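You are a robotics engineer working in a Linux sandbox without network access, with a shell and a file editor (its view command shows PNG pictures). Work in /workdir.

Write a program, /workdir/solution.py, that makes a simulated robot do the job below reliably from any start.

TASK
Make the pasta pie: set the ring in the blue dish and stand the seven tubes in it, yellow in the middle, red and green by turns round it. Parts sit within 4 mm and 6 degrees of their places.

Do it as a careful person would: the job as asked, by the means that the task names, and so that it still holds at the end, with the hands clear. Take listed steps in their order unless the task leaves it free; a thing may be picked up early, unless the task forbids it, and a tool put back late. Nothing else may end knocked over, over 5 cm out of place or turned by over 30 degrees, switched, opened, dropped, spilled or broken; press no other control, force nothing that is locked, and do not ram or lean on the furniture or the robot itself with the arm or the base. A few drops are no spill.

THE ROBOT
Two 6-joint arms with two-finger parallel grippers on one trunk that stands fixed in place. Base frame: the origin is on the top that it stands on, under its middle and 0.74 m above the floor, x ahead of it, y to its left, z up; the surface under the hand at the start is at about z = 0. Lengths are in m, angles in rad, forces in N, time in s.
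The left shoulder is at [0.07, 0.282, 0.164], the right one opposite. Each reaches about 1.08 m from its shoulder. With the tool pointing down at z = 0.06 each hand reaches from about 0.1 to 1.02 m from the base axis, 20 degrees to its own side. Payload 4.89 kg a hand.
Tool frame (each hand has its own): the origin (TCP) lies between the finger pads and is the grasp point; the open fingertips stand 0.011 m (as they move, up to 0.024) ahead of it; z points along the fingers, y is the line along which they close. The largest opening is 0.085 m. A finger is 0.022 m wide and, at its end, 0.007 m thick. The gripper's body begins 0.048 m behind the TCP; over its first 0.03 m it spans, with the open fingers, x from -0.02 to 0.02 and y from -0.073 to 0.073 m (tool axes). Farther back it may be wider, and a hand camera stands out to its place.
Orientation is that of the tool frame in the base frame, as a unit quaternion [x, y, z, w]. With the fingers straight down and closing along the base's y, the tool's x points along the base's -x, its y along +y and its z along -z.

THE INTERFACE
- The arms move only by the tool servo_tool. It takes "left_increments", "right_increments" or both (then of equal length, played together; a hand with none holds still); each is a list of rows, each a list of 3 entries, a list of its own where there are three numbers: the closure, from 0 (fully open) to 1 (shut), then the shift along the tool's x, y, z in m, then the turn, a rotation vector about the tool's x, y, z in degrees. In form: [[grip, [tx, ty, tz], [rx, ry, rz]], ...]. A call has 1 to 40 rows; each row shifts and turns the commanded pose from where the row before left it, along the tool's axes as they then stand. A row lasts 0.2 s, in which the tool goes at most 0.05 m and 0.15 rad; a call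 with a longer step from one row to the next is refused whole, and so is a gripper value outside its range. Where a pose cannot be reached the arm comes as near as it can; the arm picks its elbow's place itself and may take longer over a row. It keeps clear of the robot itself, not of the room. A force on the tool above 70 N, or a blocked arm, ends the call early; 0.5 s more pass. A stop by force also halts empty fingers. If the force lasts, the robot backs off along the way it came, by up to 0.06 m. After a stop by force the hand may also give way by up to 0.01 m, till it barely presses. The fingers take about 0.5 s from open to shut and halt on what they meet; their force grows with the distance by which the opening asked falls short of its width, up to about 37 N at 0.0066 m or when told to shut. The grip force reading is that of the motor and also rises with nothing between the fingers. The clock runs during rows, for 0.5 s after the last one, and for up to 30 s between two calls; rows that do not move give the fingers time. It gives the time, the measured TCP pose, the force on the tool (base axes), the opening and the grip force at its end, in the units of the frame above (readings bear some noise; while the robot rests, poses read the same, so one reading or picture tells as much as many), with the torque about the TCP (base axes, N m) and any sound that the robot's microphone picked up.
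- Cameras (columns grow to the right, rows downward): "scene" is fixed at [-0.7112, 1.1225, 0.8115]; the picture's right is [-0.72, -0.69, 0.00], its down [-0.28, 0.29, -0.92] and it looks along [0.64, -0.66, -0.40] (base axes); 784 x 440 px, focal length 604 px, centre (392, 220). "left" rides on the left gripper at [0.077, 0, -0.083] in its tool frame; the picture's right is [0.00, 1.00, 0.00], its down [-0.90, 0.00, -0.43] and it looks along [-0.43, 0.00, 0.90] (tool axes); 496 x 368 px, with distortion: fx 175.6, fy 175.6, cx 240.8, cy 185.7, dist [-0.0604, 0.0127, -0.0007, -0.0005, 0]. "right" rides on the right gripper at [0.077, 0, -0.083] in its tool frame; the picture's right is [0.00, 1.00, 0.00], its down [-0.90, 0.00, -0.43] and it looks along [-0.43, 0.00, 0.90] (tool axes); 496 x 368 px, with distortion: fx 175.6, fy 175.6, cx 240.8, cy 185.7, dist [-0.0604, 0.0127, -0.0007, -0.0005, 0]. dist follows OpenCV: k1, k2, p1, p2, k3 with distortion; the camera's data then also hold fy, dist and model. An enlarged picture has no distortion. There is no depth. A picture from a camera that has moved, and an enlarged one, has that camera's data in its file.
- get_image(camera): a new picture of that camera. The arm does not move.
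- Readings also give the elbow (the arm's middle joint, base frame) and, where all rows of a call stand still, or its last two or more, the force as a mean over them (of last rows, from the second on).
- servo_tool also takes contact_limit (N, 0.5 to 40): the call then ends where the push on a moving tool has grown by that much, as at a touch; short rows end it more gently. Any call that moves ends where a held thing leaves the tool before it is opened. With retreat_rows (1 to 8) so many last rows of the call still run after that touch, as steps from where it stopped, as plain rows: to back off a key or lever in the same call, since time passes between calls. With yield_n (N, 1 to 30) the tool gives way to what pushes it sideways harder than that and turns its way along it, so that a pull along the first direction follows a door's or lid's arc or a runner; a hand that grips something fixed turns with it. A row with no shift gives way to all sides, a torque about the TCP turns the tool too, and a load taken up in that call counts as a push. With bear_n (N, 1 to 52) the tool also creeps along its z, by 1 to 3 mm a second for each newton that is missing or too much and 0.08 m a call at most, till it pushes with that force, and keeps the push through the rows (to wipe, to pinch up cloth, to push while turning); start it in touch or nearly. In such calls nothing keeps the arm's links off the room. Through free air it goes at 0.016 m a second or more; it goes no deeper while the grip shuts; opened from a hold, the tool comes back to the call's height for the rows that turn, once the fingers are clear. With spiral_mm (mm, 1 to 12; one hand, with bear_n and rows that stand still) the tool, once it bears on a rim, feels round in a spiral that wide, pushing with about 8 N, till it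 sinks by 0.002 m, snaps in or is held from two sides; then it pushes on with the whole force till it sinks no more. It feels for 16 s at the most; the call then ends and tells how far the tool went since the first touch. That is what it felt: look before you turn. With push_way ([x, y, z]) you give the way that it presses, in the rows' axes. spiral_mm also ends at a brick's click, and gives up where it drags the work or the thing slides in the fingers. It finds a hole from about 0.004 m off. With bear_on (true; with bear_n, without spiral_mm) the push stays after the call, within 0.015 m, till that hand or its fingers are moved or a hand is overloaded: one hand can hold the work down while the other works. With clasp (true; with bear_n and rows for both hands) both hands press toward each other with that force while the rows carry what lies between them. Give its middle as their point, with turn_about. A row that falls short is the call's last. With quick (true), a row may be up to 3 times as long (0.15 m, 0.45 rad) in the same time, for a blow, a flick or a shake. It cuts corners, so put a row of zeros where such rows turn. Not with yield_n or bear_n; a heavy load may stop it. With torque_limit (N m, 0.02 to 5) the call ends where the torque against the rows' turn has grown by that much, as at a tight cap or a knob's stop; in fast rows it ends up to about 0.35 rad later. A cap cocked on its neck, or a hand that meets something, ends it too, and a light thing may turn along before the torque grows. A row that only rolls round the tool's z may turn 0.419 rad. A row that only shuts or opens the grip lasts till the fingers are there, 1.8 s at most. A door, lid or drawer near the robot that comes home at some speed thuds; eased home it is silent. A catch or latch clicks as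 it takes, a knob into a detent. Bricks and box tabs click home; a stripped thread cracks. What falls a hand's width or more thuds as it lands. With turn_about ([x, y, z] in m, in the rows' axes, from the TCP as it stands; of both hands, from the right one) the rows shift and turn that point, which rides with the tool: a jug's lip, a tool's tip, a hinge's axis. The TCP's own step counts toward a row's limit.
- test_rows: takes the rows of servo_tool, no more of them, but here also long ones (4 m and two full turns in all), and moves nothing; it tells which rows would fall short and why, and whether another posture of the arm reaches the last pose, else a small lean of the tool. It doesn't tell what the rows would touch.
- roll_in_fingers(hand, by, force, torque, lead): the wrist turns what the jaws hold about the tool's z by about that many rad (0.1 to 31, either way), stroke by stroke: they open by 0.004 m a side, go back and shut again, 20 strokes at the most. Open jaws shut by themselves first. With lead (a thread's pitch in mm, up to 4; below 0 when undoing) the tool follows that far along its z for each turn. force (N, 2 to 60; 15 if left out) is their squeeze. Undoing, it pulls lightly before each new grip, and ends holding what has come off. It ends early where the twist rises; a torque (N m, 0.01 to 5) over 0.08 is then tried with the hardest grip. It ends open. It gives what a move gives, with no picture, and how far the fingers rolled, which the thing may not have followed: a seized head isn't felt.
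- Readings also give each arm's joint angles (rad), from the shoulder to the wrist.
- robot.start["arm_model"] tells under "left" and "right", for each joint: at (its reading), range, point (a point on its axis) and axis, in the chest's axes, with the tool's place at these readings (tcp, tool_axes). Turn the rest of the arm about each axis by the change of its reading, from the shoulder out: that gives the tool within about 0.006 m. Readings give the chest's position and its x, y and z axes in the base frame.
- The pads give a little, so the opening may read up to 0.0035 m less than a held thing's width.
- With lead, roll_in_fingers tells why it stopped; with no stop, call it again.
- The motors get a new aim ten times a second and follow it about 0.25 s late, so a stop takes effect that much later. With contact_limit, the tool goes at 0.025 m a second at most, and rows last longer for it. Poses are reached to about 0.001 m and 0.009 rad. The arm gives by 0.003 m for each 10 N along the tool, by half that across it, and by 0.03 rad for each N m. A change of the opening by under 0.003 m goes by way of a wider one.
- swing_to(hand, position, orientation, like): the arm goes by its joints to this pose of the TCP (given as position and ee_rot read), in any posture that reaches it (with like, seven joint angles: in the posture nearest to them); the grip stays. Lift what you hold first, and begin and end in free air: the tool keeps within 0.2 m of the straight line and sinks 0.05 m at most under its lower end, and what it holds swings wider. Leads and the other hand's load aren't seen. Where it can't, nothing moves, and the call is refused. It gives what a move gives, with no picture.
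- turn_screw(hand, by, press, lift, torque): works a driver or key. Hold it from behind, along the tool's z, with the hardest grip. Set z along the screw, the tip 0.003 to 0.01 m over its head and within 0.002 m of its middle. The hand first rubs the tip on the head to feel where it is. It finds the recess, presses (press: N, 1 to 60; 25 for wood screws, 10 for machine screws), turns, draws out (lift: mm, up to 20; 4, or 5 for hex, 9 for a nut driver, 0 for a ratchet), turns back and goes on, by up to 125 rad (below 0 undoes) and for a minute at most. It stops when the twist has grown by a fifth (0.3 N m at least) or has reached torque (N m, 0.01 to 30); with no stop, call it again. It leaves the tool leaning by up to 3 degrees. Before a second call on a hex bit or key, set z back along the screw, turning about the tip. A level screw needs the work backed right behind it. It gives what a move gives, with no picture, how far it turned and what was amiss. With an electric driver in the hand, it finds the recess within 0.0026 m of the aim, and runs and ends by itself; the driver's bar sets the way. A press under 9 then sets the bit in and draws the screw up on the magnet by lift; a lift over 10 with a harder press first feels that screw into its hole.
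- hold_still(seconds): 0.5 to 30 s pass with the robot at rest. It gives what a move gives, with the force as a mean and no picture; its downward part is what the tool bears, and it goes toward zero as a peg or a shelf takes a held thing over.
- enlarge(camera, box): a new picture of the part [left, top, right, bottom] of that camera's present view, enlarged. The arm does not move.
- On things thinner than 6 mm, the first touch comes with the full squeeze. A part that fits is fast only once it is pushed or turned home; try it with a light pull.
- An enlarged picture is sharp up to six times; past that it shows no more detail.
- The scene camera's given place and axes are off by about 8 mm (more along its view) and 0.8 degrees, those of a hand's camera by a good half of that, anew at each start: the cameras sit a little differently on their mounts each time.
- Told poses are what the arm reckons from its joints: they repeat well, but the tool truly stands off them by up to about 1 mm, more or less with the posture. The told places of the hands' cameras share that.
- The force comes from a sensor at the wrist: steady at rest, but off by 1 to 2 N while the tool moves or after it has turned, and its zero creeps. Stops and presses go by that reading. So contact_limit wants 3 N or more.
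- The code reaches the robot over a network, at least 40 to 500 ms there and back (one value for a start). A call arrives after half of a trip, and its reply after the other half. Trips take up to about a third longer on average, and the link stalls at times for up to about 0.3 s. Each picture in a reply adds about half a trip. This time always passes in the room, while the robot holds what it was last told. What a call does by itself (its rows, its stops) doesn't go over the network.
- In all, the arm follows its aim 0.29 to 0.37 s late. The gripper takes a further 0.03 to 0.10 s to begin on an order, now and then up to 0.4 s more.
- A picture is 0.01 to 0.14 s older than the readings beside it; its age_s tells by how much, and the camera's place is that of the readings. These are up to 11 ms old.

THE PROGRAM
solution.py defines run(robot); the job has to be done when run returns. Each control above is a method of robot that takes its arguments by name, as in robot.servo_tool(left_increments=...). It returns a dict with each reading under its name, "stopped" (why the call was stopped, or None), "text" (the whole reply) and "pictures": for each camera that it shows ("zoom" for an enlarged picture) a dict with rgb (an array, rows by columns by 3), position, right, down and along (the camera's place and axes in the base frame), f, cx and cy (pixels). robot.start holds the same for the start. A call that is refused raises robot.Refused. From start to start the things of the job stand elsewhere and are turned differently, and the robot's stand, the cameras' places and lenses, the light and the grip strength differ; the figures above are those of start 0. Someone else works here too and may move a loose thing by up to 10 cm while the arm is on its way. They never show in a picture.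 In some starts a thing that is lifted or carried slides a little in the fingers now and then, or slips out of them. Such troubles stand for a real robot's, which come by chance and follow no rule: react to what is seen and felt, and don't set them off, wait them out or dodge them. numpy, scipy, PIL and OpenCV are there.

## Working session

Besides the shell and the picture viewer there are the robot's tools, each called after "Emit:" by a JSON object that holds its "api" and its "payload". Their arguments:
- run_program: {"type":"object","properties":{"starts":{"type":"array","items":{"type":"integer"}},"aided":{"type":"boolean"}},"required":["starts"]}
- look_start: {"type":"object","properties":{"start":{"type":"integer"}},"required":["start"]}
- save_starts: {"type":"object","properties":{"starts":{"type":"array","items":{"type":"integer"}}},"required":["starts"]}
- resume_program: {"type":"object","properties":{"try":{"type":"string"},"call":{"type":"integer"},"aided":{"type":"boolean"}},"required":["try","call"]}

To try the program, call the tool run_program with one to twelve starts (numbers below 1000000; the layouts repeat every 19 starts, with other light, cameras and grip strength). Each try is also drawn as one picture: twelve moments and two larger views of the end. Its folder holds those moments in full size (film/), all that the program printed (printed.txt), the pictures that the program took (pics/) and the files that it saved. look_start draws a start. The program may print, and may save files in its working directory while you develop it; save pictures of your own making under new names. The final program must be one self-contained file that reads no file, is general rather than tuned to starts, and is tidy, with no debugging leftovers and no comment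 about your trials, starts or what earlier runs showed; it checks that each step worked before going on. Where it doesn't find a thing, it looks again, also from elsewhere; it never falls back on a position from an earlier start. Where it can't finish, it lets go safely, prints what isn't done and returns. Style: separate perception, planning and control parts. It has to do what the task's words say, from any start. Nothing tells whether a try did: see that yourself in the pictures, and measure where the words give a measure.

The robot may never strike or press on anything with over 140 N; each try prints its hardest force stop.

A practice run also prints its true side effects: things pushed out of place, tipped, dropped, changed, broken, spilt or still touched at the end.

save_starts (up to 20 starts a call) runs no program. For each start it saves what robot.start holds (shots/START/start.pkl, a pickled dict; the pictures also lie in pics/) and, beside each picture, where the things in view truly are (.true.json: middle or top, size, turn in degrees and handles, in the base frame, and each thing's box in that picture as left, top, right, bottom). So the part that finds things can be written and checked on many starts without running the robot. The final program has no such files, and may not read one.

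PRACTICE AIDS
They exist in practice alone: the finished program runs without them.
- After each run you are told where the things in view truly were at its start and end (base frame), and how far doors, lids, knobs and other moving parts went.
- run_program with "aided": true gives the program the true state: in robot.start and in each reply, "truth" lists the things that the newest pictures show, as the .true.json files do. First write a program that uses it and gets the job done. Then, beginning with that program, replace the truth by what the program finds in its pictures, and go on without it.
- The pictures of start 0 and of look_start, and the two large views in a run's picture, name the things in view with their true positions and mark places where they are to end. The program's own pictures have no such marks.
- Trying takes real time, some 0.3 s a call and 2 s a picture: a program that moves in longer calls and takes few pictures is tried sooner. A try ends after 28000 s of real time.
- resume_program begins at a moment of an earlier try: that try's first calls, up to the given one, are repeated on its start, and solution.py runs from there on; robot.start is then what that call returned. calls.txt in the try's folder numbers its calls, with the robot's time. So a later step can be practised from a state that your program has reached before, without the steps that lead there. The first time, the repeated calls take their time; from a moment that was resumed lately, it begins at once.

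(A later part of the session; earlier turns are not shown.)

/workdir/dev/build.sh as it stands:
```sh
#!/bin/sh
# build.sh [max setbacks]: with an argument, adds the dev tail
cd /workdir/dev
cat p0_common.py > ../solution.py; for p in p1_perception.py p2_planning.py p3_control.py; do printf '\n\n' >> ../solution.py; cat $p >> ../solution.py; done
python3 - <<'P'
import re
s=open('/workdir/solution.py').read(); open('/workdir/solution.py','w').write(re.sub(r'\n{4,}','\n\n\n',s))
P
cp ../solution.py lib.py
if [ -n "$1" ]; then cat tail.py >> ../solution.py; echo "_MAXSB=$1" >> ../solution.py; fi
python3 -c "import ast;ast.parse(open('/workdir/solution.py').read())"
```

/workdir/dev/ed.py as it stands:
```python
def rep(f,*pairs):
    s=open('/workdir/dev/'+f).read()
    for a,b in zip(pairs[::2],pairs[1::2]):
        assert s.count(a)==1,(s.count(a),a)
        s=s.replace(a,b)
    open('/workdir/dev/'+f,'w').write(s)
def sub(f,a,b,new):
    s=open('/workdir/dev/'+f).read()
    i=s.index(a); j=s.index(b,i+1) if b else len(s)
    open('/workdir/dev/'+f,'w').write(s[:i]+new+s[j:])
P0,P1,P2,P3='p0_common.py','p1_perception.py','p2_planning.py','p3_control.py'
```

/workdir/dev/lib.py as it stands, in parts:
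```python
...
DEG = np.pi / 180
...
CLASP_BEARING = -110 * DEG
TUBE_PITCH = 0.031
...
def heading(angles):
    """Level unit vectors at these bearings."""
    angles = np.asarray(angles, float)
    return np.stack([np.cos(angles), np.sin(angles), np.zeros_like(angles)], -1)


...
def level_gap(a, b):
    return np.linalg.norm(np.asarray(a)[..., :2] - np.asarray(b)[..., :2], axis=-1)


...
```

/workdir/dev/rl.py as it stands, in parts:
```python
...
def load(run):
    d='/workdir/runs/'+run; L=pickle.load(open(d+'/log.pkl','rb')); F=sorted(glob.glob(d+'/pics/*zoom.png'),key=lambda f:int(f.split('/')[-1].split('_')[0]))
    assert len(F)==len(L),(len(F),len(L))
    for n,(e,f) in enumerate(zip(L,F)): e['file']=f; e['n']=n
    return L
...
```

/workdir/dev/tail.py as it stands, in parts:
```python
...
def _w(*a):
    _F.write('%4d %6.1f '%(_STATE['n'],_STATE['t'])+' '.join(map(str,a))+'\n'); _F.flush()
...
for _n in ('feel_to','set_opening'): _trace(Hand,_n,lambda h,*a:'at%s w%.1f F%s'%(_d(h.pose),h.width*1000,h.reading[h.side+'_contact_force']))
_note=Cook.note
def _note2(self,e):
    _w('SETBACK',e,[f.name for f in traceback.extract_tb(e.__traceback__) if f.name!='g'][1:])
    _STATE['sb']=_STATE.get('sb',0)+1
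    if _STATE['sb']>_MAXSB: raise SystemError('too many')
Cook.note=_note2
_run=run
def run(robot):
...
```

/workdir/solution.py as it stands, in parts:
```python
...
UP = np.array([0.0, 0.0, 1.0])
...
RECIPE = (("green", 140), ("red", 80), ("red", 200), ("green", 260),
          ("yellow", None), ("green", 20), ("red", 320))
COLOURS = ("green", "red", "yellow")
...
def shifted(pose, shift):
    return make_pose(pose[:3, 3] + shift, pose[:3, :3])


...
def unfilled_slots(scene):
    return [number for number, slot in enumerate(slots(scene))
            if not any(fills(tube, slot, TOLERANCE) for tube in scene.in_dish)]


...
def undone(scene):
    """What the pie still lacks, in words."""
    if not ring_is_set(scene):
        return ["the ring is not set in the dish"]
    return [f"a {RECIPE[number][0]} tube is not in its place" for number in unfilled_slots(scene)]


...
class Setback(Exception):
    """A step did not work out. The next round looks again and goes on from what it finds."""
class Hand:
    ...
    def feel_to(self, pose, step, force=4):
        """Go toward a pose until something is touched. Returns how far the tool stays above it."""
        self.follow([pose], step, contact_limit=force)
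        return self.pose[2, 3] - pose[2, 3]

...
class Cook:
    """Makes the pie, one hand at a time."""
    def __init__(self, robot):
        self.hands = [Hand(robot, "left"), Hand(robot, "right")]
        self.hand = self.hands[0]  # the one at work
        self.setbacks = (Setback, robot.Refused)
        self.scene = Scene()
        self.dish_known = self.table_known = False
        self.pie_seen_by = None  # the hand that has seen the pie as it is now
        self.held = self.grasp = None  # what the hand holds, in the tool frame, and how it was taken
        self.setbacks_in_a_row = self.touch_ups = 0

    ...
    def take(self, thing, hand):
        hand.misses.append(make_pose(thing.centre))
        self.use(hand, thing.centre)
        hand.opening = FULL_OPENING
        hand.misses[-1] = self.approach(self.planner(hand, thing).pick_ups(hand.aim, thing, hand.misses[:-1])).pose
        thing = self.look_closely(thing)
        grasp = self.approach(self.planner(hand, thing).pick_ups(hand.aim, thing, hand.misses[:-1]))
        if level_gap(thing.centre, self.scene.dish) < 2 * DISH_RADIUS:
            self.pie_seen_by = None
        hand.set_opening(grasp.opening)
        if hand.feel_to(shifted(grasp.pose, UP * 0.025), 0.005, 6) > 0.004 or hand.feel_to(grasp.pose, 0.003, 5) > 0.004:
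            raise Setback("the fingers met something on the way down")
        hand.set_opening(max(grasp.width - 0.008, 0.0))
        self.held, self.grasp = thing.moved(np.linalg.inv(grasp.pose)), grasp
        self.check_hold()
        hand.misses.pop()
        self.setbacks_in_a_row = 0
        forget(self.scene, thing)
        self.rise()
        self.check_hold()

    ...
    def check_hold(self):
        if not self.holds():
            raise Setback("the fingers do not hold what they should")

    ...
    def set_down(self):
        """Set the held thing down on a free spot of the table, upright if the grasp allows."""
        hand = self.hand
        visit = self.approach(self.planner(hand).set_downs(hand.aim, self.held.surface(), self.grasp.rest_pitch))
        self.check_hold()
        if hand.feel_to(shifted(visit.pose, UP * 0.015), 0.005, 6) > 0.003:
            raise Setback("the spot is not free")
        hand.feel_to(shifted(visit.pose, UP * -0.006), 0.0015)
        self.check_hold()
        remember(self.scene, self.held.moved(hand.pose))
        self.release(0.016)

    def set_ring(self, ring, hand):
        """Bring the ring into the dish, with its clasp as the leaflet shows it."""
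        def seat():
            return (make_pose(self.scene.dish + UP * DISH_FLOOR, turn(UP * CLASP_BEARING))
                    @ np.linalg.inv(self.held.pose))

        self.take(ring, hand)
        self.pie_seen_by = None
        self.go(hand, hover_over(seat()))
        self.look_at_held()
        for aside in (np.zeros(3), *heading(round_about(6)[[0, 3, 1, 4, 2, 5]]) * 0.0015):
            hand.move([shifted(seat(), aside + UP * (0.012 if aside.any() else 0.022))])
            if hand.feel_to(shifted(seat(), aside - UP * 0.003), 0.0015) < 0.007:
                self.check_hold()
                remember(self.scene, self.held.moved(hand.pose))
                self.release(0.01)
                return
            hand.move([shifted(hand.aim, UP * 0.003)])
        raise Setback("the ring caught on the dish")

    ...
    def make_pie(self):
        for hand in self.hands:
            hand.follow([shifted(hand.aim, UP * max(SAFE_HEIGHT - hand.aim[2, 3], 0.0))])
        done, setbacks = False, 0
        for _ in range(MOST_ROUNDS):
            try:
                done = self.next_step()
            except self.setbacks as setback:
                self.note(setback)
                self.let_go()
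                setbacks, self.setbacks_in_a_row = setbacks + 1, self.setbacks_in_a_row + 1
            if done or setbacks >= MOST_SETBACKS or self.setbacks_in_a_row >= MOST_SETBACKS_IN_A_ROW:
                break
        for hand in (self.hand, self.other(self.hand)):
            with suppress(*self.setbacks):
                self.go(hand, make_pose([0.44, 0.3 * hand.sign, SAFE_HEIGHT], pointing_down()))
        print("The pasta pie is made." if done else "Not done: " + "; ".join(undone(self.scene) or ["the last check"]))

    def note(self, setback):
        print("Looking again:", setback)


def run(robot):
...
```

```bash
cd /workdir/dev && sed -n 380,730p p1_perception.py
```

```text
def table_points(scene, step, margin):
    """A grid over the table, clear of the leaflet and of the robot's feet."""
    points = scene.table + lattice(*(np.arange(margin - half, half - margin, step) for half in TABLE_HALF), [0.0])
    feet = np.array([[0.0, 0.0], [0.06, 0.42], [0.06, -0.42]])
    free = level_gap(points[:, None], feet).min(1) > 0.04 + margin
    return points[free & clear_of_leaflet(points, scene.leaflet, margin)]


def find_dish(views):
    spokes = heading(round_about(24))
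    rim, beyond = spokes * (DISH_RADIUS - 0.004) + UP * DISH_HEIGHT, spokes * (DISH_RADIUS + 0.008) + UP * DISH_HEIGHT

    def score(trials):
        return mean_seen(np.hstack([view.sample("blue", laid_out(trials, rim))
                                    - view.sample("blue", laid_out(trials, beyond)) for view in views]), least=24)

    rough, _ = best_of(score, lattice(np.arange(0.08, 0.65, 0.008), np.arange(-0.5, 0.5, 0.008), [0.0]))
    foot, value = climb(score, rough, [0.008, 0.008, 0.0])
    return foot if value > 0.15 else None


def find_boards(views, scene):
    def outline(inset):
        (x, y), shares = BOARD_HALF[:2] - inset, np.linspace(-0.75, 0.75, 4)
        top = [2 * BOARD_HALF[2]]
        return np.vstack([lattice([-x, x], shares * BOARD_HALF[1], top), lattice(shares * BOARD_HALF[0], [-y, y], top)])

    spots = table_points(scene, 0.012, 0.04)
    patches = spots[:, None] + lattice([-0.03, 0, 0.03], [-0.03, 0, 0.03], [2 * BOARD_HALF[2]])
    spots = spots[mean_seen(np.hstack([view.sample("pale", patches) for view in views])) > 0.2]
    boards = []
    while len(spots) and len(boards) < BOARD_COUNT:
        trials = np.vstack([spots + UP * yaw for yaw in np.arange(0, 90, 10) * DEG])
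        rough, _ = best_of(bright_outline(views, outline(0.012), outline(-0.012)), trials)
        fine = bright_outline(views, outline(0.003), outline(-0.003))
        (x, y, yaw), value = max((climb(fine, rough + UP * quarter, [0.015, 0.015, 12 * DEG], 8)
                                  for quarter in (0, np.pi / 2)), key=lambda fit: fit[1])
        if value < 0.5:
            break
        boards.append(make_pose([x, y, BOARD_HALF[2]], turn(yaw * UP)))
        spots = spots[level_gap(spots, [x, y]) > 0.11]
    return boards


def find_ring(views, scene):
    """Rough place of the ring, from its dark wall; its lean and its clasp are left open."""
    spokes = heading(round_about(24))

    def score(trials):
        """For rows of the centre's x, y and z and the axis's x and y."""
        axes = unit(np.c_[trials[:, 3:], np.ones(len(trials))])[:, None]
        outward = unit(spokes - axes * (axes * spokes).sum(-1, keepdims=True))
        wall, darker = trials[:, None, :3] + outward * RING_RADIUS, []
        for view in views:
            sight = view.position - wall
            breadth = np.abs((sight * outward).sum(-1) / (sight * axes).sum(-1)) * RING_HEIGHT
            beside = outward * (0.007 + breadth / 2)[..., None]
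            around = np.minimum(view.sample("log red", wall + beside), view.sample("log red", wall - beside))
            darker.append(np.clip(2 * (around - view.sample("log red", wall)), -0.5, 1)
                          - 0.7 * view.sample("blue", wall))
        return mean_seen(np.array(darker), axis=0).mean(-1)

    spots, fits = table_points(scene, 0.009, 0.04), []
    for lean in (np.zeros(3), *heading(round_about(6)) * 0.35):
        height = RING_HEIGHT / 2 + RING_RADIUS * np.linalg.norm(lean)
        rough, _ = best_of(score, np.c_[spots + UP * height, np.tile(lean[:2], (len(spots), 1))])
        fits.append(climb(score, rough, [0.01, 0.01, 0.01, 0.25, 0.25], 8))
        if fits[-1][1] > 0.36:
            break
    best, value = max(fits, key=lambda fit: fit[1])
    return ring_at(np.r_[best[:2], max(best[2] + 0.004, RING_HEIGHT / 2)]) if value > 0.25 else None


# --- Tubes --------------------------------------------------------------------

def tube_samples():
    """Sample points of a tube as seen by a camera: its side, rim, filling and surround.

    Their coordinates run toward the camera, across the tube, along it, and along its picture.
    """
    def arc(angles, radius, along, outward=0.0):
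        return [(radius * np.cos(a), (radius + outward) * np.sin(a), along, -outward * np.cos(a)) for a in angles]

    half, lengthwise = TUBE_LENGTH / 2, np.linspace(-0.0205, 0.0205, 5)
    front = np.arcsin(np.linspace(-0.84, 0.84, 5))
    side = sum((arc(front, TUBE_RADIUS, along) for along in lengthwise), [])
    rim = arc(round_about(8), (TUBE_RADIUS + FILLING_RADIUS) / 2, half)
    filling = arc(round_about(8), FILLING_RADIUS - 0.003, half)
    surround = (arc(front, TUBE_RADIUS, -half, 0.0025) + arc(front + np.pi, TUBE_RADIUS, half, 0.0025)
                + sum((arc([-np.pi / 2, np.pi / 2], TUBE_RADIUS, along, 0.0025) for along in lengthwise), []))
    return [np.array(part) for part in (side, rim, filling, surround)]


TUBE_SAMPLES = tube_samples()


def tube_axes(trials):
    return heading(trials[..., 3]) * np.sin(trials[..., 4:5]) + UP * np.cos(trials[..., 4:5])


def grain_along(view, points, axes):
    """How well the grain of the picture runs along these axes at these points: 1 along, 0 across."""
    x, y = np.moveaxis(unit(view.project(points + axes[:, None] * 0.001) - view.project(points)), -1, 0)
    return (1 + view.sample("grain cos", points) * (x * x - y * y) + view.sample("grain sin", points) * 2 * x * y) / 2


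def tube_score(views, colour, doubt=0.25):
    """A score for rows of (x, y, z, bearing, tilt): the overlap of such a tube with its colour, and with its ribs.

    The greater the doubt, the more of the tube has to be in sight for a high score.
    """
    def score(trials):
        centres, axes = trials[:, :3], tube_axes(trials)
        shared, joint = 0.0, doubt
        for view in views:
            sight = unit(view.position - centres)
            end_on = (sight * axes).sum(-1)
            along = axes * np.where(end_on < 0, -1, 1)[:, None]
            across = unit(np.cross(along, sight))
            frames = np.stack([np.cross(across, along), across, along, np.cross(sight, across)], 1)
            side, rim, filling, surround = (centres[:, None] + part @ frames for part in TUBE_SAMPLES)
            ribbed = grain_along(view, side, axes) if "grain cos" in view.layers else 1.0
            for coloured, area in ((view.sample(colour, side) * ribbed, np.sqrt(np.maximum(1 - end_on ** 2, 0))),
                                   (view.sample(colour, rim), 0.14 * np.abs(end_on))):
                shared = shared + area * np.nan_to_num(coloured).mean(-1)
                joint = joint + area * (~np.isnan(coloured)).mean(-1)
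            wrong = view.sample(colour, filling) + 0.5 * (1 - view.sample("pale", filling)) * np.abs(axes[:, 2:])
            joint = joint + 0.35 * np.abs(end_on) * np.nan_to_num(wrong).mean(-1)
            joint = joint + 0.5 * np.nan_to_num(view.sample(colour, surround)).mean(-1)
        return shared / joint
    return score


def floors_at(scene, point):
    """The heights at which a thing at this point may rest: on the table, on a board or, where in doubt, on either."""
    beyond = [np.max(np.abs(within(board, point)[:2]) - BOARD_HALF[:2]) for board in scene.boards]
    edge = min(beyond) if len(beyond) == BOARD_COUNT else 0.0
    return [floor for floor, possible in ((0.0, edge > -0.005), (2 * BOARD_HALF[2], edge < 0.005)) if possible]


def fit_tube(views, scene, colour, near):
    """The standing or lying tube that best explains a patch of colour, and its score."""
    around = near + lattice([-0.03, 0, 0.03], [-0.03, 0, 0.03], [0])
    views = [view for view in views if not np.isnan(view.sample("pale", around)).all()]
    if not views:
        return None, 0.0
    score, offsets, fits = tube_score(views, colour), np.arange(-0.03, 0.031, 0.006), []
    for floor in (0.0, 2 * BOARD_HALF[2]):
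        for height, bearings, tilt in ((TUBE_LENGTH / 2, [0], 0), (TUBE_RADIUS, round_about(6) / 2, np.pi / 2)):
            rough, _ = best_of(score, lattice(near[0] + offsets, near[1] + offsets, [floor + height], bearings, [tilt]))
            best, value = climb(score, rough, [0.006, 0.006, 0, tilt / 4, 0], 5)
            fits.append((best, value if floor in floors_at(scene, best[:3]) else 0.6 * value))
    best, value = max(fits, key=lambda fit: fit[1])
    return Tube(colour, best[:3], tube_axes(best)), value


def sauce_outline(scene):
    """Points round the sauce, and round the place of the ring, whose wall mirrors it."""
    spokes = heading(round_about(24))
    return scene.dish + UP * DISH_FLOOR + np.vstack([spokes * DISH_RADIUS, spokes * RING_RADIUS + UP * RING_HEIGHT])


def find_tubes(views, scene, wanted, known=()):
    """Tubes outside the dish, other than the known ones, that lie where `wanted` holds; the surest first."""
    taken = [*scene.in_dish, *known]
    views = [view.without([sauce_outline(scene)], ["red"]).without([tube.surface(0.004) for tube in taken], COLOURS)
             for view in views]
    found = []
    for colour in COLOURS:
        tried = []
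        for _ in range(10):
            patches = [(area, point) for view in views for area, point in view.blobs(colour, 0.022, 1.5e-4)
                       if wanted(point) and all(level_gap(point, other) > 0.015 for other in tried)]
            if not patches:
                break
            point = max(patches, key=lambda patch: patch[0])[1]
            tube, value = fit_tube(views, scene, colour, point)
            if (value > 0.33 and not in_the_dish(scene, tube.centre)
                    and all(np.linalg.norm(tube.centre - other.centre) > 0.024 for other in taken)):
                found.append((value, tube))
                taken.append(tube)
                views = [view.without([tube.surface(0.003)], COLOURS) for view in views]
            else:
                tried.append(point)
    return [tube for _, tube in sorted(found, key=lambda entry: -entry[0])]


def find_sauce_hue(views, scene):
    """The hue in which a camera shows the sauce, from its views of the empty dish."""
    offsets = np.linspace(-0.022, 0.022, 9)
    return np.nanmedian([view.sample("hue", scene.dish + lattice(offsets, offsets, [DISH_FLOOR])) for view in views])


def against_sauce(view, scene, sauce_hue):
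    """A close view of the dish made fit to tell tubes from sauce: they are more orange, and their ribs give a grain."""
    def blurred(layer, sigma):
        return cv2.GaussianBlur(layer, (0, 0), sigma)

    layers = view.layers
    hue = blurred(layers["hue"].clip(-5, 30), 1.5)
    orange = ramp(hue - sauce_hue, 0.6, 2.2) * ramp(hue, 24, 20) * ramp(layers["saturation"], 0.2, 0.3)
    down, right = np.gradient(layers["log red"] - blurred(layers["log red"], 3))
    strength = down ** 2 + right ** 2 + 1e-6
    return view.with_layers({"red": np.where(view.covered_by([sauce_outline(scene)]), orange, layers["red"]),
                             "grain cos": blurred((down ** 2 - right ** 2) / strength, 3),
                             "grain sin": blurred(-2 * down * right / strength, 3)})


def fit_fallen(views, scene, colour):
    """The tube of this colour, at any height and slant over the dish, that best fits the views, and its score."""
    score, offsets, fits = tube_score(views, colour, len(views) / 2), np.arange(-0.048, 0.049, 0.008), []
    slants = (([0], 0), (round_about(8), 50), (round_about(6) / 2, 90))
    for height in DISH_FLOOR + np.linspace(TUBE_RADIUS, 1.5 * TUBE_LENGTH, 6):
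        trials = np.vstack([lattice(scene.dish[0] + offsets, scene.dish[1] + offsets, [height], bearings, [tilt * DEG])
                            for bearings, tilt in slants])
        fits.append(climb(score, best_of(score, trials)[0], [0.006, 0.006, 0.008, 0.4, 0.5]))
    best, value = climb(score, max(fits, key=lambda fit: fit[1])[0], [0.003, 0.003, 0.005, 0.2, 0.25])
    if best[2] < DISH_FLOOR + TUBE_RADIUS + 0.003:
        best[[2, 4]] = DISH_FLOOR + TUBE_RADIUS, np.pi / 2
        best, value = climb(score, best, [0.003, 0.003, 0.0, 0.15, 0.0])
    return Tube(colour, best[:3], tube_axes(best)), value


def unexplained(view, colour, known):
    """A view in which a colour only counts where these tubes do not account for it, nor for its absence."""
    layer = view.layers[colour]
    alike, others = (view.covered_by([tube.surface(0.002) for tube in known if (tube.colour == colour) == same])
                     for same in (True, False))
    return view.with_layers({colour: np.where(alike | (others & (layer < 0.8)), np.float32(np.nan), layer)})


def find_fallen(views, scene, sauce_hue):
    """Tubes that lie or lean in the dish, or on the tubes that stand in it."""
    views, fallen = [against_sauce(view, scene, sauce_hue) for view in views], []
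    while len(scene.in_dish + fallen) < len(RECIPE):
        fits = []
        for colour in COLOURS:
            bare = [unexplained(view, colour, scene.loose + scene.in_dish + fallen) for view in views]
            if any(in_the_dish(scene, point) for view in bare for _, point in view.blobs(colour, 0.045, 2.5e-4)):
                fits.append(fit_fallen(bare, scene, colour))
        fits = [fit for fit in fits if fit[1] > 0.29 and in_the_dish(scene, fit[0].centre)]
        if not fits:
            break
        fallen.append(max(fits, key=lambda fit: fit[1])[0])
    return fallen


# --- Keeping the scene up to date ---------------------------------------------

def in_the_dish(scene, point):
    return level_gap(point, scene.dish) < DISH_RADIUS


def all_tubes_found(scene):
    return len(scene.loose + scene.in_dish) >= len(RECIPE)


def ring_is_in_dish(scene):
    return scene.ring is not None and level_gap(scene.ring.centre, scene.dish) < 0.008


def read_table(views, scene, dish_leeway, dish_only):
    """Read the scene, all but the contents of the dish, from wide views. Returns whether everything was found.

    Wide views place the dish only roughly, so it keeps its place unless they show it off by more than the leeway.
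    """
    scene.leaflet = find_leaflet(views)
    views = without_leaflet(views, scene.leaflet)
    dish = find_dish(views)
    if dish is not None and (scene.dish is None or level_gap(dish, scene.dish) > dish_leeway):
        move_dish(scene, dish)
    if scene.dish is None:
        return False
    if scene.table is None:
        scene.table = find_table(views, scene.dish)
    if dish_only:
        return dish is not None
    scene.boards = find_boards(views, scene)
    if not ring_is_in_dish(scene):
        scene.ring = find_ring(views, scene)
    scene.loose = find_tubes(views, scene, lambda point: (np.abs(point - scene.table)[:2] < TABLE_HALF + 0.02).all())
    return dish is not None and scene.ring is not None and all_tubes_found(scene)


def read_near(views, scene, near, reach=0.075):
    """Read the loose tubes round a point anew from close views. Returns whether all were where they had been."""
    views = without_leaflet(views, scene.leaflet)
    seen = [tube for tube in find_standing(views, scene, near, reach + 0.03) if not in_the_dish(scene, tube.centre)]
    farther = [tube for tube in scene.loose if level_gap(tube.centre, near) > reach]
    seen += find_tubes(views, scene, lambda point: level_gap(point, near) < reach, seen + farther)

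    def has_match(tube, others):
        return any(other.colour == tube.colour and level_gap(other.centre, tube.centre) < 0.02 for other in others)

    def in_sight(tube):
        return any(np.isnan(view.sample("pale", tube.surface())).mean() < 0.25 for view in views)

    before = scene.loose
    scene.loose = seen + [tube for tube in before
                          if not has_match(tube, seen) and (tube in farther or not in_sight(tube))]
    return len(before) == len(scene.loose) and all(has_match(tube, before) for tube in seen)


def ring_round_tubes(views, seated):
    """The ring in the dish, of which tubes hide a part: seated, unless it clearly stands proud; None if it is gone."""
    flat, flat_share = fit_rim(views, seated, 0.004, (1, 1, 0, 0, 0, 0))
    free, free_share = fit_rim(views, seated, 0.006, (1, 1, 1, 1, 1, 0))
    if free and free_share > flat_share + 0.1 and free.centre[2] > seated.centre[2] + 0.003:
        return with_clasp(views, free)
    return with_clasp(views, flat or seated) if flat_share > 0.18 else None


def read_pie(views, scene, sauce_hue):
    """Read what the dish holds from close views."""
    scene.in_dish = find_standing(views, scene, scene.dish, DISH_RADIUS)
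    scene.in_dish += find_fallen(views, scene, sauce_hue)
    collar = np.vstack([heading(round_about(12)) * 0.016 - UP * depth for depth in (0.0, 0.014)])
    views = [view.without([tube.top + collar for tube in scene.in_dish]) for view in views]
    seated = Ring(make_pose(scene.dish + UP * DISH_FLOOR))
    if not ring_is_in_dish(scene):
        scene.ring = fit_ring(views, scene, seated.centre, 0.006) or scene.ring
    elif scene.in_dish:
        scene.ring = ring_round_tubes(views, seated)
    else:
        scene.ring = fit_ring(views, scene, seated.centre, 0.006)


def move_dish(scene, foot):
    if scene.dish is not None:
        shift = make_pose(foot - scene.dish)
        scene.in_dish = [tube.moved(shift) for tube in scene.in_dish]
        if ring_is_in_dish(scene):
            scene.ring = scene.ring.moved(shift)
    scene.dish = foot


def remember(scene, thing):
    if isinstance(thing, Ring):
        scene.ring = thing
    else:
        scene.loose.append(thing)


def forget(scene, thing):
    scene.loose = [tube for tube in scene.loose if tube is not thing]
    scene.in_dish = [tube for tube in scene.in_dish if tube is not thing]
    if thing is scene.ring:
        scene.ring = None
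```

```bash
cd /workdir/dev && python3 - <<'E'
from ed import *
rep(P3,
'''        if hand.feel_to(shifted(visit.pose, UP * 0.015), 0.005, 6) > 0.003:
            raise Setback("the spot is not free")
''','''        short = hand.feel_to(shifted(visit.pose, UP * 0.015), 0.005, 6)
        self.check_hold()
        if short > 0.003:
            raise Setback("the spot is not free")
''',
'''            if hand.feel_to(shifted(seat(), aside - UP * 0.003), 0.0015) < 0.007:
                self.check_hold()
''','''            short = hand.feel_to(shifted(seat(), aside - UP * 0.003), 0.0015)
            self.check_hold()
            if short < 0.007:
''',
'''        if hand.feel_to(shifted(grasp.pose, UP * 0.025), 0.005, 6) > 0.004 or hand.feel_to(grasp.pose, 0.003, 5) > 0.004:
            raise Setback("the fingers met something on the way down")
''','''        for height, step, force in ((0.025, 0.005, 6), (0.0, 0.003, 5)):
            if hand.feel_to(shifted(grasp.pose, UP * height), step, force) > 0.004:
                raise Setback("the fingers met something on the way down")
''',
'''        self.setbacks = (Setback, robot.Refused)
''','''        self.setbacks = (Setback, robot.Refused, ValueError)  # the last: a fit that has nothing to go by
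''',
'''                self.note(setback)
''','''                print("Looking again:", setback)
''',
'''
    def note(self, setback):
        print("Looking again:", setback)
''','')
rep(P2,
'''        return ["the ring is not set in the dish"]
    return [f"a {RECIPE[number][0]} tube is not in its place" for number in unfilled_slots(scene)]
''','''        return ["the ring is not set in the dish", "the tubes do not stand in it"]
    lacking = [RECIPE[number][0] for number in unfilled_slots(scene)]
    return [f"{colour} tubes not in place: {lacking.count(colour)}" for colour in COLOURS if colour in lacking]
''')
rep('tail.py','''_note=Cook.note
def _note2(self,e):
''','''_print=print
def print(*a):
    if a[0]!='Looking again:': return _print(*a)
    e=a[1]
    if isinstance(e,ValueError): _print('VALUEERROR',e); _w(traceback.format_exc())
''','Cook.note=_note2\n','')
E
grep -n "note" *.py chaos*.sh | grep -v "^lib" | head; ./build.sh; awk 'length>120{print FILENAME": "FNR}' ../solution.py; cat t5.py | head -40
```

```text
collect.py:42:    def note():
collect.py:49:        b.pic(h,'park'); note()
collect.py:50:        b.pic(h,'parkz',[0,0,300,222]); note(); b.pic(h,'parkz',[196,0,496,222]); note()
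collect.py:52:        b.move(h,[0.3,0.1*S[h],0.3],down(0,25)); b.pic(h,'mid'); note()
drop_tail.py:7:        except self.setbacks as e: self.note(e); self.let_go()
drop_tail.py:19:        except self.setbacks as e: self.note(e); self.let_go(); self.survey()
e4.py:442:                self.note(setback)
e4.py:452:    def note(self, setback):
ringdrop_tail.py:29:            self.note(e); self.let_go(); self.survey()
v1_solution.py:1501:                self.note(setback)
import sys,pickle,time
from lib import *
np.set_printoptions(precision=2,suppress=True,linewidth=170)
W=pickle.load(open('worlds.pkl','rb')); st=pickle.load(open('../shots/0/start.pkl','rb'))
class R: start=st; Refused=KeyError
def scene_of(w):
    sc=Scene(); sc.dish=np.array(w['dish']['centre'])*[1,1,0]; sc.table=sc.dish.copy()
    a=(w['leaflet']['yaw']+90)*DEG; sc.leaflet=make_pose(np.array(w['leaflet']['centre'])*[1,1,0]-.096*heading(a),turn(UP*a))
    a=w['ring']['yaw']*DEG; sc.ring=Ring(make_pose(np.array(w['ring']['centre'])*[1,1,0]-.0063*heading(a),turn(UP*a)))
    sc.boards=[make_pose(b['centre'],turn(UP*b['yaw']*DEG)) for b in w['boards']]
    sc.loose=[Tube(t['colour'],np.array(t['centre']),np.array(t.get('axis',UP))) for t in w['tubes']]
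    return sc
if __name__=='__main__':
  for s in map(int,sys.argv[1:]):
    c=Cook(R); c.scene=sc=scene_of(W[s]); o=[]
    for th in [sc.ring]+sc.loose:
        t=time.time(); r=[]
        for h in c.hands:
            g=next(c.planner(h,th,th.centre).pick_ups(rest_pose(sc,h.arm,sc.dish),th,[]),None)
            r.append((g.cost,h.side[0],g.rest_pitch/DEG,g.opening*1000) if g else (99,'-',0,0))
        if min(r)[0]>(1.8 if getattr(th,'upright',1) else 5): o.append((th.colour[0]+('' if th.upright else '_') if isinstance(th,Tube) else 'ring')+' %.1f %s p%.0f o%.0f'%min(r)+' (%.1f) %.0fs'%(max(r)[0],time.time()-t))
        sc.ring=Ring(make_pose(sc.dish+UP*.008,turn(UP*CLASP_BEARING)))
    print(s,' | '.join(o))
```

```bash
cd /workdir/dev && export OMP_NUM_THREADS=1; (timeout 550 python3 t5.py 0 1 2 3 4 5 6 7 8 9 > /tmp/a.txt 2>&1 & timeout 550 python3 t5.py 10 11 12 13 14 15 16 17 18 > /tmp/b.txt 2>&1; wait); cat /tmp/a.txt /tmp/b.txt
python3 - <<'E'
import ast,re
s=open('/workdir/solution.py').read()
t=ast.parse(s)
names=[n.name for n in ast.walk(t) if isinstance(n,(ast.FunctionDef,ast.ClassDef))]
for n in t.body:
    if isinstance(n,ast.Assign):
        names+=[x.id for x in ast.walk(n.targets[0]) if isinstance(x,ast.Name)]
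    if isinstance(n,(ast.Import,ast.ImportFrom)): names+=[a.asname or a.name for a in n.names]
print([n for n in names if len(re.findall(r'\b'+n+r'\b',s))<2])
E
```

```text
0 
1 
2 
3 g 3.3 l p0 o50 (4.4) 2s
4 r_ 5.4 r p-55 o50 (5.5) 3s
5 
6 
7 
8 y_ 5.0 r p65 o50 (5.8) 2s
9 
10 
11 
12 r_ 5.1 r p-45 o50 (8.0) 3s | g 4.2 r p35 o50 (4.2) 2s
13 y_ 9.7 l p0 o68 (10.8) 1s | g_ 9.8 l p0 o68 (11.1) 1s
14 ring 1.9 l p0 o30 (99.0) 0s | g 3.2 l p20 o50 (4.2) 3s
15 
16 y_ 5.3 r p65 o50 (5.6) 2s | r_ 6.1 l p65 o35 (6.5) 3s
17 
18 
[]
```

Emit:
{"api": "run_program", "payload": {"starts": [109,108,107,111]}}

```text
start 109: the program ran to its end; ended at 942 s after 568 calls; force stops 0; side effects: none; picture: runs/022_start109/film.png
truly, at the start (base frame, m): baking ring middle [0.255, 0.43, 0.017], turned -149.0 degrees; filled pasta tube middle [0.305, -0.202, 0.034], turned -86.0 degrees; filled pasta tube middle [0.014, 0.236, 0.024], turned 46.0 degrees; filled pasta tube middle [0.257, 0.164, 0.034], turned -135.0 degrees; filled pasta tube middle [0.253, -0.132, 0.034], turned -144.0 degrees; filled pasta tube middle [0.218, 0.231, 0.034], turned 35.0 degrees; filled pasta tube middle [0.326, -0.144, 0.034], turned -161.0 degrees; filled pasta tube middle [0.062, -0.07, 0.024], turned 66.0 degrees; leaflet middle [0.498, 0.034, 0.133], turned -102.0 degrees; iron pie dish middle [0.255, 0.011, 0.009], turned -90.0 degrees; floured board middle [0.268, -0.172, 0.005], turned -86.0 degrees; floured board middle [0.228, 0.18, 0.005], turned -90.0 degrees
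truly, at the end (base frame, m): baking ring middle [0.253, 0.005, 0.025], turned -109.0 degrees; filled pasta tube middle [0.255, 0.012, 0.032], turned -51.0 degrees; filled pasta tube middle [0.228, -0.004, 0.032], turned 62.0 degrees; filled pasta tube middle [0.281, 0.027, 0.032], turned -145.0 degrees; filled pasta tube middle [0.255, 0.042, 0.032], turned -123.0 degrees; filled pasta tube middle [0.228, 0.027, 0.032], turned 19.0 degrees; filled pasta tube middle [0.281, -0.004, 0.032], turned -121.0 degrees; filled pasta tube middle [0.254, -0.02, 0.032], turned 5.0 degrees; leaflet middle [0.498, 0.034, 0.133], turned -102.0 degrees; floured board middle [0.268, -0.172, 0.005], turned -86.0 degrees; floured board middle [0.228, 0.18, 0.005], turned -90.0 degrees
Looking again: the hand has no room there
Looking again: the hand has no room there
The pasta pie is made.

start 108: the program ran to its end; ended at 646 s after 376 calls; force stops 0; side effects: none; picture: runs/022_start108/film.png
truly, at the start (base frame, m): baking ring middle [0.486, 0.413, 0.017], turned 135.0 degrees; filled pasta tube middle [0.23, -0.249, 0.015], turned -179.0 degrees; filled pasta tube middle [0.278, 0.238, 0.034], turned -50.0 degrees; filled pasta tube middle [0.436, 0.209, 0.024], turned 137.0 degrees; filled pasta tube middle [0.353, -0.091, 0.024], turned -144.0 degrees; filled pasta tube middle [0.243, 0.084, 0.015], turned 138.0 degrees; filled pasta tube middle [0.247, -0.111, 0.034], turned -82.0 degrees; filled pasta tube middle [0.189, -0.254, 0.015], turned -177.0 degrees; leaflet middle [0.587, 0.102, 0.133], turned -90.0 degrees; iron pie dish middle [0.355, 0.011, 0.009], turned -90.0 degrees
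truly, at the end (base frame, m): baking ring middle [0.353, 0.006, 0.025], turned -109.0 degrees; filled pasta tube middle [0.354, 0.014, 0.032], turned 121.0 degrees; filled pasta tube middle [0.328, -0.003, 0.032], turned -74.0 degrees; filled pasta tube middle [0.38, 0.028, 0.032], turned 112.0 degrees; filled pasta tube middle [0.383, -0.003, 0.032], turned -169.0 degrees; filled pasta tube middle [0.327, 0.027, 0.032], turned 13.0 degrees; filled pasta tube middle [0.354, 0.043, 0.032], turned -61.0 degrees; filled pasta tube middle [0.356, -0.018, 0.032], turned -154.0 degrees; leaflet middle [0.587, 0.102, 0.133], turned -90.0 degrees; floured board middle [0.297, 0.206, 0.005], turned -59.0 degrees; floured board middle [0.217, -0.155, 0.005], turned -82.0 degrees
The pasta pie is made.

start 107: the program ran to its end; ended at 737 s after 368 calls; force stops 0; side effects: none; picture: runs/022_start107/film.png
truly, at the start (base frame, m): baking ring middle [0.214, 0.329, 0.017], turned -177.0 degrees; filled pasta tube middle [0.303, -0.373, 0.024], turned -171.0 degrees; filled pasta tube middle [0.155, 0.18, 0.034], turned -103.0 degrees; filled pasta tube middle [0.312, 0.081, 0.024], turned -171.0 degrees; filled pasta tube middle [0.08, -0.123, 0.015], turned -109.0 degrees; filled pasta tube middle [0.156, 0.12, 0.034], turned 70.0 degrees; filled pasta tube middle [0.277, -0.14, 0.024], turned -122.0 degrees; filled pasta tube middle [0.137, -0.27, 0.034], turned 161.0 degrees; leaflet middle [0.518, 0.025, 0.133], turned -86.0 degrees; iron pie dish middle [0.255, -0.039, 0.009], turned -90.0 degrees
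truly, at the end (base frame, m): baking ring middle [0.253, -0.045, 0.025], turned -111.0 degrees; filled pasta tube middle [0.254, -0.039, 0.032], turned -115.0 degrees; filled pasta tube middle [0.281, -0.055, 0.032], turned -138.0 degrees; filled pasta tube middle [0.281, -0.025, 0.032], turned -175.0 degrees; filled pasta tube middle [0.227, -0.055, 0.032], turned -7.0 degrees; filled pasta tube middle [0.228, -0.023, 0.032], turned 61.0 degrees; filled pasta tube middle [0.255, -0.007, 0.032], turned -111.0 degrees; filled pasta tube middle [0.254, -0.07, 0.032], turned 68.0 degrees; leaflet middle [0.518, 0.025, 0.133], turned -86.0 degrees
The pasta pie is made.

start 111: the program ran to its end; ended at 704 s after 415 calls; force stops 0; side effects: none; picture: runs/022_start111/film.png
truly, at the start (base frame, m): baking ring middle [0.425, 0.347, 0.017], turned -171.0 degrees; filled pasta tube middle [0.458, -0.323, 0.015], turned 98.0 degrees; filled pasta tube middle [0.189, 0.178, 0.024], turned 76.0 degrees; filled pasta tube middle [0.404, 0.071, 0.015], turned 9.0 degrees; filled pasta tube middle [0.305, -0.187, 0.034], turned 63.0 degrees; filled pasta tube middle [0.113, -0.027, 0.024], turned 141.0 degrees; filled pasta tube middle [0.43, -0.176, 0.015], turned 100.0 degrees; filled pasta tube middle [0.152, -0.13, 0.024], turned 13.0 degrees; leaflet middle [0.569, -0.03, 0.133], turned -91.0 degrees; floured board middle [0.34, -0.238, 0.005], turned -74.0 degrees; floured board middle [0.346, 0.162, 0.005], turned -80.0 degrees; iron pie dish middle [0.305, -0.039, 0.009], turned -90.0 degrees
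truly, at the end (base frame, m): baking ring middle [0.303, -0.044, 0.025], turned -110.0 degrees; filled pasta tube middle [0.304, -0.037, 0.032], turned 71.0 degrees; filled pasta tube middle [0.304, -0.007, 0.032], turned 6.0 degrees; filled pasta tube middle [0.305, -0.07, 0.032], turned -118.0 degrees; filled pasta tube middle [0.332, -0.053, 0.032], turned 53.0 degrees; filled pasta tube middle [0.277, -0.022, 0.032], turned 31.0 degrees; filled pasta tube middle [0.278, -0.053, 0.032], turned -40.0 degrees; filled pasta tube middle [0.333, -0.023, 0.032], turned 38.0 degrees; floured board middle [0.34, -0.238, 0.005], turned -74.0 degrees; floured board middle [0.346, 0.162, 0.005], turned -80.0 degrees; leaflet middle [0.569, -0.03, 0.133], turned -91.0 degrees
Looking again: the fingers do not hold what they should
The pasta pie is made.
```

View /workdir/runs/022_start109/film.png

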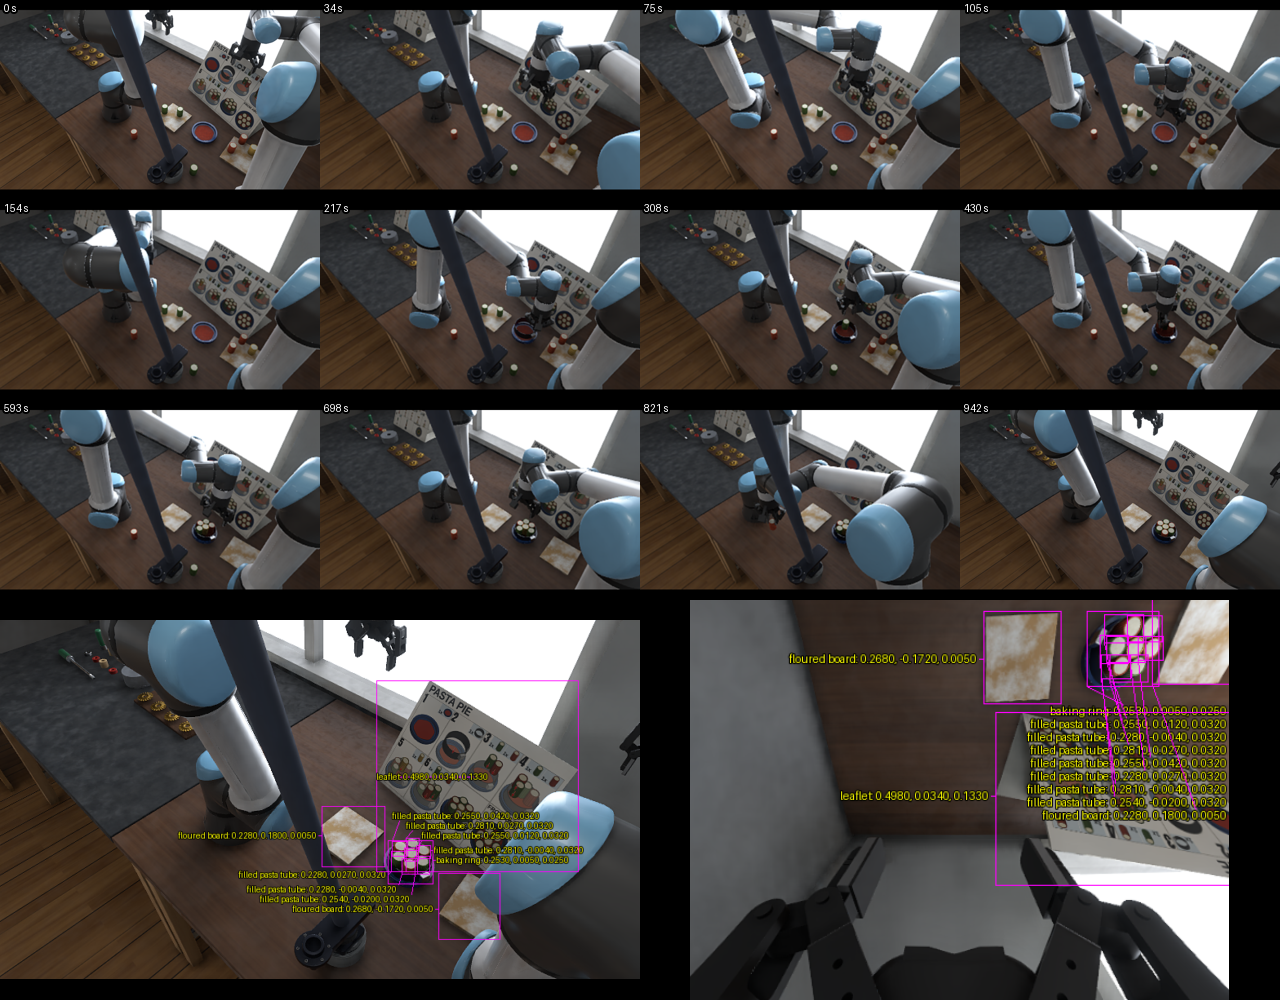

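```bash
cd /workdir/runs/022_start109; ls; wc -l calls.txt; grep -n test_rows calls.txt | wc -l; cut -c1-110 calls.txt | awk '{print $1,$2,$3,$4,$5}' | head -5; awk '{print $0}' calls.txt | cut -c1-60 | grep -n . | awk 'NR>0' | sed -n '1,3p'
```

```text
calls.txt
film
film.png
pics
printed.txt
solution.py
568 calls.txt
227
1 1.5 s servo_tool 
2 3.1 s servo_tool 
3 3.5 s test_rows 
4 7.0 s servo_tool 
5 7.4 s enlarge 
1:1 1.5 s servo_tool
2:2 3.1 s servo_tool
3:3 3.5 s test_rows
```

```bash
cd /workdir/dev; ls ../runs | tr '\n' ' '; cat rl.py; python3 - <<'E'
import pickle,glob
f=sorted(glob.glob('../runs/020_*/log.pkl'))[0]
L=pickle.load(open(f,'rb'))
print(f,L[-1]['tag'],L[-1]['truth'][:3])
E
```

```text
002_start1 003_start17 004_start16 005_start0 005_start1 005_start2 005_start3 005_start4 005_start5 005_start6 005_start7 005_start8 005_start9 006_start10 006_start11 006_start12 006_start13 006_start14 006_start15 006_start16 006_start17 006_start18 007_start10 008_start1 008_start9 009_start1 009_start9 010_start19 010_start21 010_start22 010_start23 010_start24 010_start25 010_start26 010_start27 010_start29 010_start31 010_start32 010_start33 011_start19 012_start19 013_start19 013_start22 013_start23 013_start24 013_start26 013_start27 013_start31 013_start33 014_start27 014_start38 014_start39 014_start40 014_start41 014_start42 014_start44 014_start47 014_start48 014_start49 015_start32 015_start33 015_start34 015_start35 015_start36 015_start37 016_start57 016_start58 016_start59 016_start60 016_start63 016_start65 016_start66 016_start68 017_start52 017_start57 017_start59 017_start61 017_start62 017_start64 018_start69 018_start70 018_start71 018_start73 018_start79 018_start84 019_start71 019_start77 019_start79 019_start82 020_start80 020_start89 020_start90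 020_start92 021_start85 021_start86 021_start87 021_start90 021_start91 021_start93 021_start94 022_start107 022_start108 022_start109 022_start111 import pickle,glob,cv2,sys
from lib import *
from data import montage
np.set_printoptions(precision=1,suppress=True,linewidth=170)
def load(run):
    d='/workdir/runs/'+run; L=pickle.load(open(d+'/log.pkl','rb')); F=sorted(glob.glob(d+'/pics/*zoom.png'),key=lambda f:int(f.split('/')[-1].split('_')[0]))
    assert len(F)==len(L),(len(F),len(L))
    for n,(e,f) in enumerate(zip(L,F)): e['file']=f; e['n']=n
    return L
def rgb(e): return np.ascontiguousarray(cv2.imread(e['file'])[:,:,::-1])
def view(e): return View(dict(e['pic'],rgb=rgb(e)),e['mount']).without([place(e['pose'],lattice(*b)) for b in hand_boxes(e['width'])[:7]])
if __name__=='__main__':
    L=load(sys.argv[1]); k=[int(a) for a in sys.argv[2:]]; montage([rgb(L[i]) for i in k],min(len(k),4),labels=k,scale=.75 if len(k)>3 else 1)
../runs/020_start80/log.pkl inspect_pie [{'name': 'baking ring', 'centre': [0.354, -0.093, 0.025], 'size': [0.112, 0.099, 0.034], 'yaw': -110.0, 'tilt': 0, 'foot_top_z': [0.008, 0.042]}, {'name': 'filled pasta tube', 'centre': [0.355, -0.089, 0.032], 'size': [0.03, 0.03, 0.048], 'yaw': -94.0, 'tilt': 0, 'foot_top_z': [0.008, 0.056]}, {'name': 'filled pasta tube', 'centre': [0.382, -0.104, 0.032], 'size': [0.03, 0.03, 0.048], 'yaw': -105.0, 'tilt': 0, 'foot_top_z': [0.008, 0.056]}]
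```

```bash
cd /workdir/dev; cat > st1.py <<'E'
import pickle,glob,sys
from lib import *
np.set_printoptions(precision=1,suppress=True,linewidth=170)
first=[[] for _ in RECIPE]; last=[[] for _ in RECIPE]
for f in sorted(sum((glob.glob('../runs/%s_*/log.pkl'%r) for r in sys.argv[1:]),[])):
    L=[e for e in pickle.load(open(f,'rb')) if e['truth']]
    dish=None;hist=[]
    for e in L:
        for t in e['truth']:
            if 'dish' in t['name']: dish=np.array(t['centre'])
        if e['tag']!='inspect_pie' or dish is None: continue
        T=[np.array(t['centre']) for t in e['truth'] if 'tube' in t['name']]
        row=[]
        for c,b in RECIPE:
            s=dish+(0 if b is None else TUBE_PITCH*heading(CLASP_BEARING+b*DEG))
            m=[(p-s)[:2]*1000 for p in T if level_gap(p,s)<.008]
            row.append(m[0] if m else None)
        hist.append(row)
    if not hist or any(x is None for x in hist[-1]): continue
    y=[]
    for k in range(7):
        h=[r[k] for r in hist if r[k] is not None]; first[k].append(h[0]); last[k].append(h[-1])
    for r in hist:
        if r[4] is not None and (not y or y[-1][0]!=sum(x is not None for x in r)): y.append((sum(x is not None for x in r),r[4]))
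    print(f[8:-8],'max %.1f slot %d'%max((np.hypot(*x),k) for k,x in enumerate(hist[-1])),' yellow',*['%d:%s'%v for v in y])
for k in range(7):
    a,b=np.array(first[k]),np.array(last[k]); print(RECIPE[k],'first',a.mean(0),a.std(0),'last',b.mean(0),b.std(0),'max %.1f'%np.hypot(*b.T).max())
E
python3 st1.py 014 015 020 021
```

```text
015_start32 max 2.2 slot 3  yellow 5:[1. 0.] 6:[1. 0.] 7:[1. 0.]
015_start33 max 1.3 slot 1  yellow 5:[-1.  0.] 6:[-1.  0.] 7:[-1.  0.]
015_start34 max 2.8 slot 5  yellow 5:[-1.  0.] 6:[-1.  0.] 7:[0. 0.]
015_start35 max 1.5 slot 6  yellow 5:[-1.  1.] 6:[-1.  1.] 7:[-1.  1.]
015_start36 max 1.9 slot 6  yellow 5:[0. 0.] 6:[0. 0.] 7:[0. 0.]
015_start37 max 1.0 slot 4  yellow 5:[-1. -1.] 6:[-1. -1.] 7:[ 0. -1.]
020_start80 max 1.3 slot 3  yellow 5:[0. 0.] 6:[0. 0.] 7:[0. 0.]
020_start89 max 2.2 slot 6  yellow 5:[-1.  1.] 6:[-1.  1.] 7:[-1.  1.]
020_start90 max 2.0 slot 4  yellow 5:[ 0. -2.] 6:[ 0. -2.] 7:[ 0. -2.]
020_start92 max 1.7 slot 1  yellow 5:[0. 0.] 6:[0. 0.] 7:[0. 0.]
021_start85 max 2.2 slot 0  yellow 5:[-2. -5.] 4:[-2. -5.] 5:[0. 0.] 6:[0. 0.] 7:[0. 0.]
021_start86 max 2.4 slot 0  yellow 5:[-1.  0.] 6:[-1.  0.] 7:[-1.  0.]
021_start87 max 1.5 slot 3  yellow 5:[1. 1.] 6:[1. 1.] 7:[1. 1.]
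021_start91 max 3.2 slot 5  yellow 5:[-1.  0.] 6:[-1.  0.] 7:[-1.  0.]
021_start93 max 1.0 slot 2  yellow 5:[0. 0.] 6:[0. 0.] 7:[0. 0.]
021_start94 max 1.3 slot 1  yellow 5:[-1.  0.] 6:[-1.  0.] 7:[-1.  0.]
('green', 140) first [-0.4  0.3] [0.9 0.8] last [-0.2  0.2] [1.  0.8] max 2.4
('red', 80) first [-0.1  0. ] [1.  0.8] last [-0.  0.] [0.8 0.7] max 1.7
('red', 200) first [-0.5 -0. ] [0.9 0.8] last [-0.4  0.1] [0.9 0.7] max 2.0
('green', 260) first [-0.2 -0.2] [1.  0.7] last [-0.3 -0.1] [0.9 0.7] max 2.2
('yellow', None) first [-0.5 -0.3] [0.8 1.4] last [-0.3  0. ] [0.7 0.7] max 2.0
('green', 20) first [-0.7 -0.1] [0.8 0.9] last [-0.7 -0.1] [0.8 0.9] max 3.2
('red', 320) first [-0.5  0.1] [1.1 0.9] last [-0.5  0.2] [1.1 0.8] max 2.2
```

```bash
cd /workdir/runs; cat ../dev/tr.sh; grep -n SETBACK 020_start90/trace.txt 021_start90/trace.txt | cut -c1-200; awk '{print $4}' 022_start109/calls.txt | uniq -c | awk '{n+=$1; if($1>6 && $2=="test_rows") print n,$0}'
```

```text
#!/bin/sh
# tr.sh RUN from to : compact trace between call numbers
awk -v a=$2 -v b=$3 '/^ *[0-9]+ +[0-9]+\.[0-9] /{n=$1} n>=a&&n<=b' /workdir/runs/$1/trace.txt | grep -vE "${4:-fit_dish|way_into|as was asked}" | sed 's/ \+/ /g; s/-> None at//; s/\[ /[/g; s/ \]/]/g; s/\. / /g; s/\.\]/]/g; s/ t0.0//g; s/table\[[^]]*\] //; s/leaf\[[^]]*\] //' | awk '/^ loose/{if($0==last)next; last=$0} {print}' | cut -c1-${W:-260}
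020_start90/trace.txt:229: 343  535.7 SETBACK the hand has no room there ['next_step', 'add_tube', 'stand_in_pie', 'take', 'approach']
020_start90/trace.txt:253: 379  586.5 SETBACK the hand has no room there ['next_step', 'add_tube', 'stand_in_pie', 'approach']
021_start90/trace.txt:56: 130  193.2 SETBACK the fingers do not hold what they should ['next_step', 'add_tube', 'stand_in_pie', 'take', 'check_hold']
021_start90/trace.txt:139: 243  368.8 SETBACK the fingers do not hold what they should ['next_step', 'add_tube', 'stand_in_pie', 'insert', 'check_hold']
021_start90/trace.txt:162: 286  437.0 SETBACK stopped in row 25 (left hand): the held thing left the tool; the commanded pose is now the measured one ['next_step', 'put_aside', 'set_down', 'approach',
021_start90/trace.txt:186: 330  510.5 SETBACK the spot is not free ['next_step', 'put_aside', 'set_down']
021_start90/trace.txt:275: 438  566.8 SETBACK the hand has no room there ['next_step', 'add_tube', 'stand_in_pie', 'take', 'approach']
021_start90/trace.txt:307: 484  631.4 SETBACK the fingers do not hold what they should ['next_step', 'add_tube', 'stand_in_pie', 'take', 'check_hold']
021_start90/trace.txt:398: 614  729.8 SETBACK the hand has no room there ['next_step', 'add_tube', 'stand_in_pie', 'take', 'approach']
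021_start90/trace.txt:480: 734  834.5 SETBACK the hand has no room there ['next_step', 'add_tube', 'stand_in_pie', 'take', 'approach']
021_start90/trace.txt:562: 854  937.1 SETBACK the hand has no room there ['next_step', 'add_tube', 'stand_in_pie', 'take', 'approach']
021_start90/trace.txt:646: 976 1041.1 SETBACK the hand has no room there ['next_step', 'add_tube', 'stand_in_pie', 'take', 'approach']
021_start90/trace.txt:728:1096 1146.5 SETBACK the hand has no room there ['next_step', 'add_tube', 'stand_in_pie', 'take', 'approach']
381      19 test_rows
467      67 test_rows
508      32 test_rows
```

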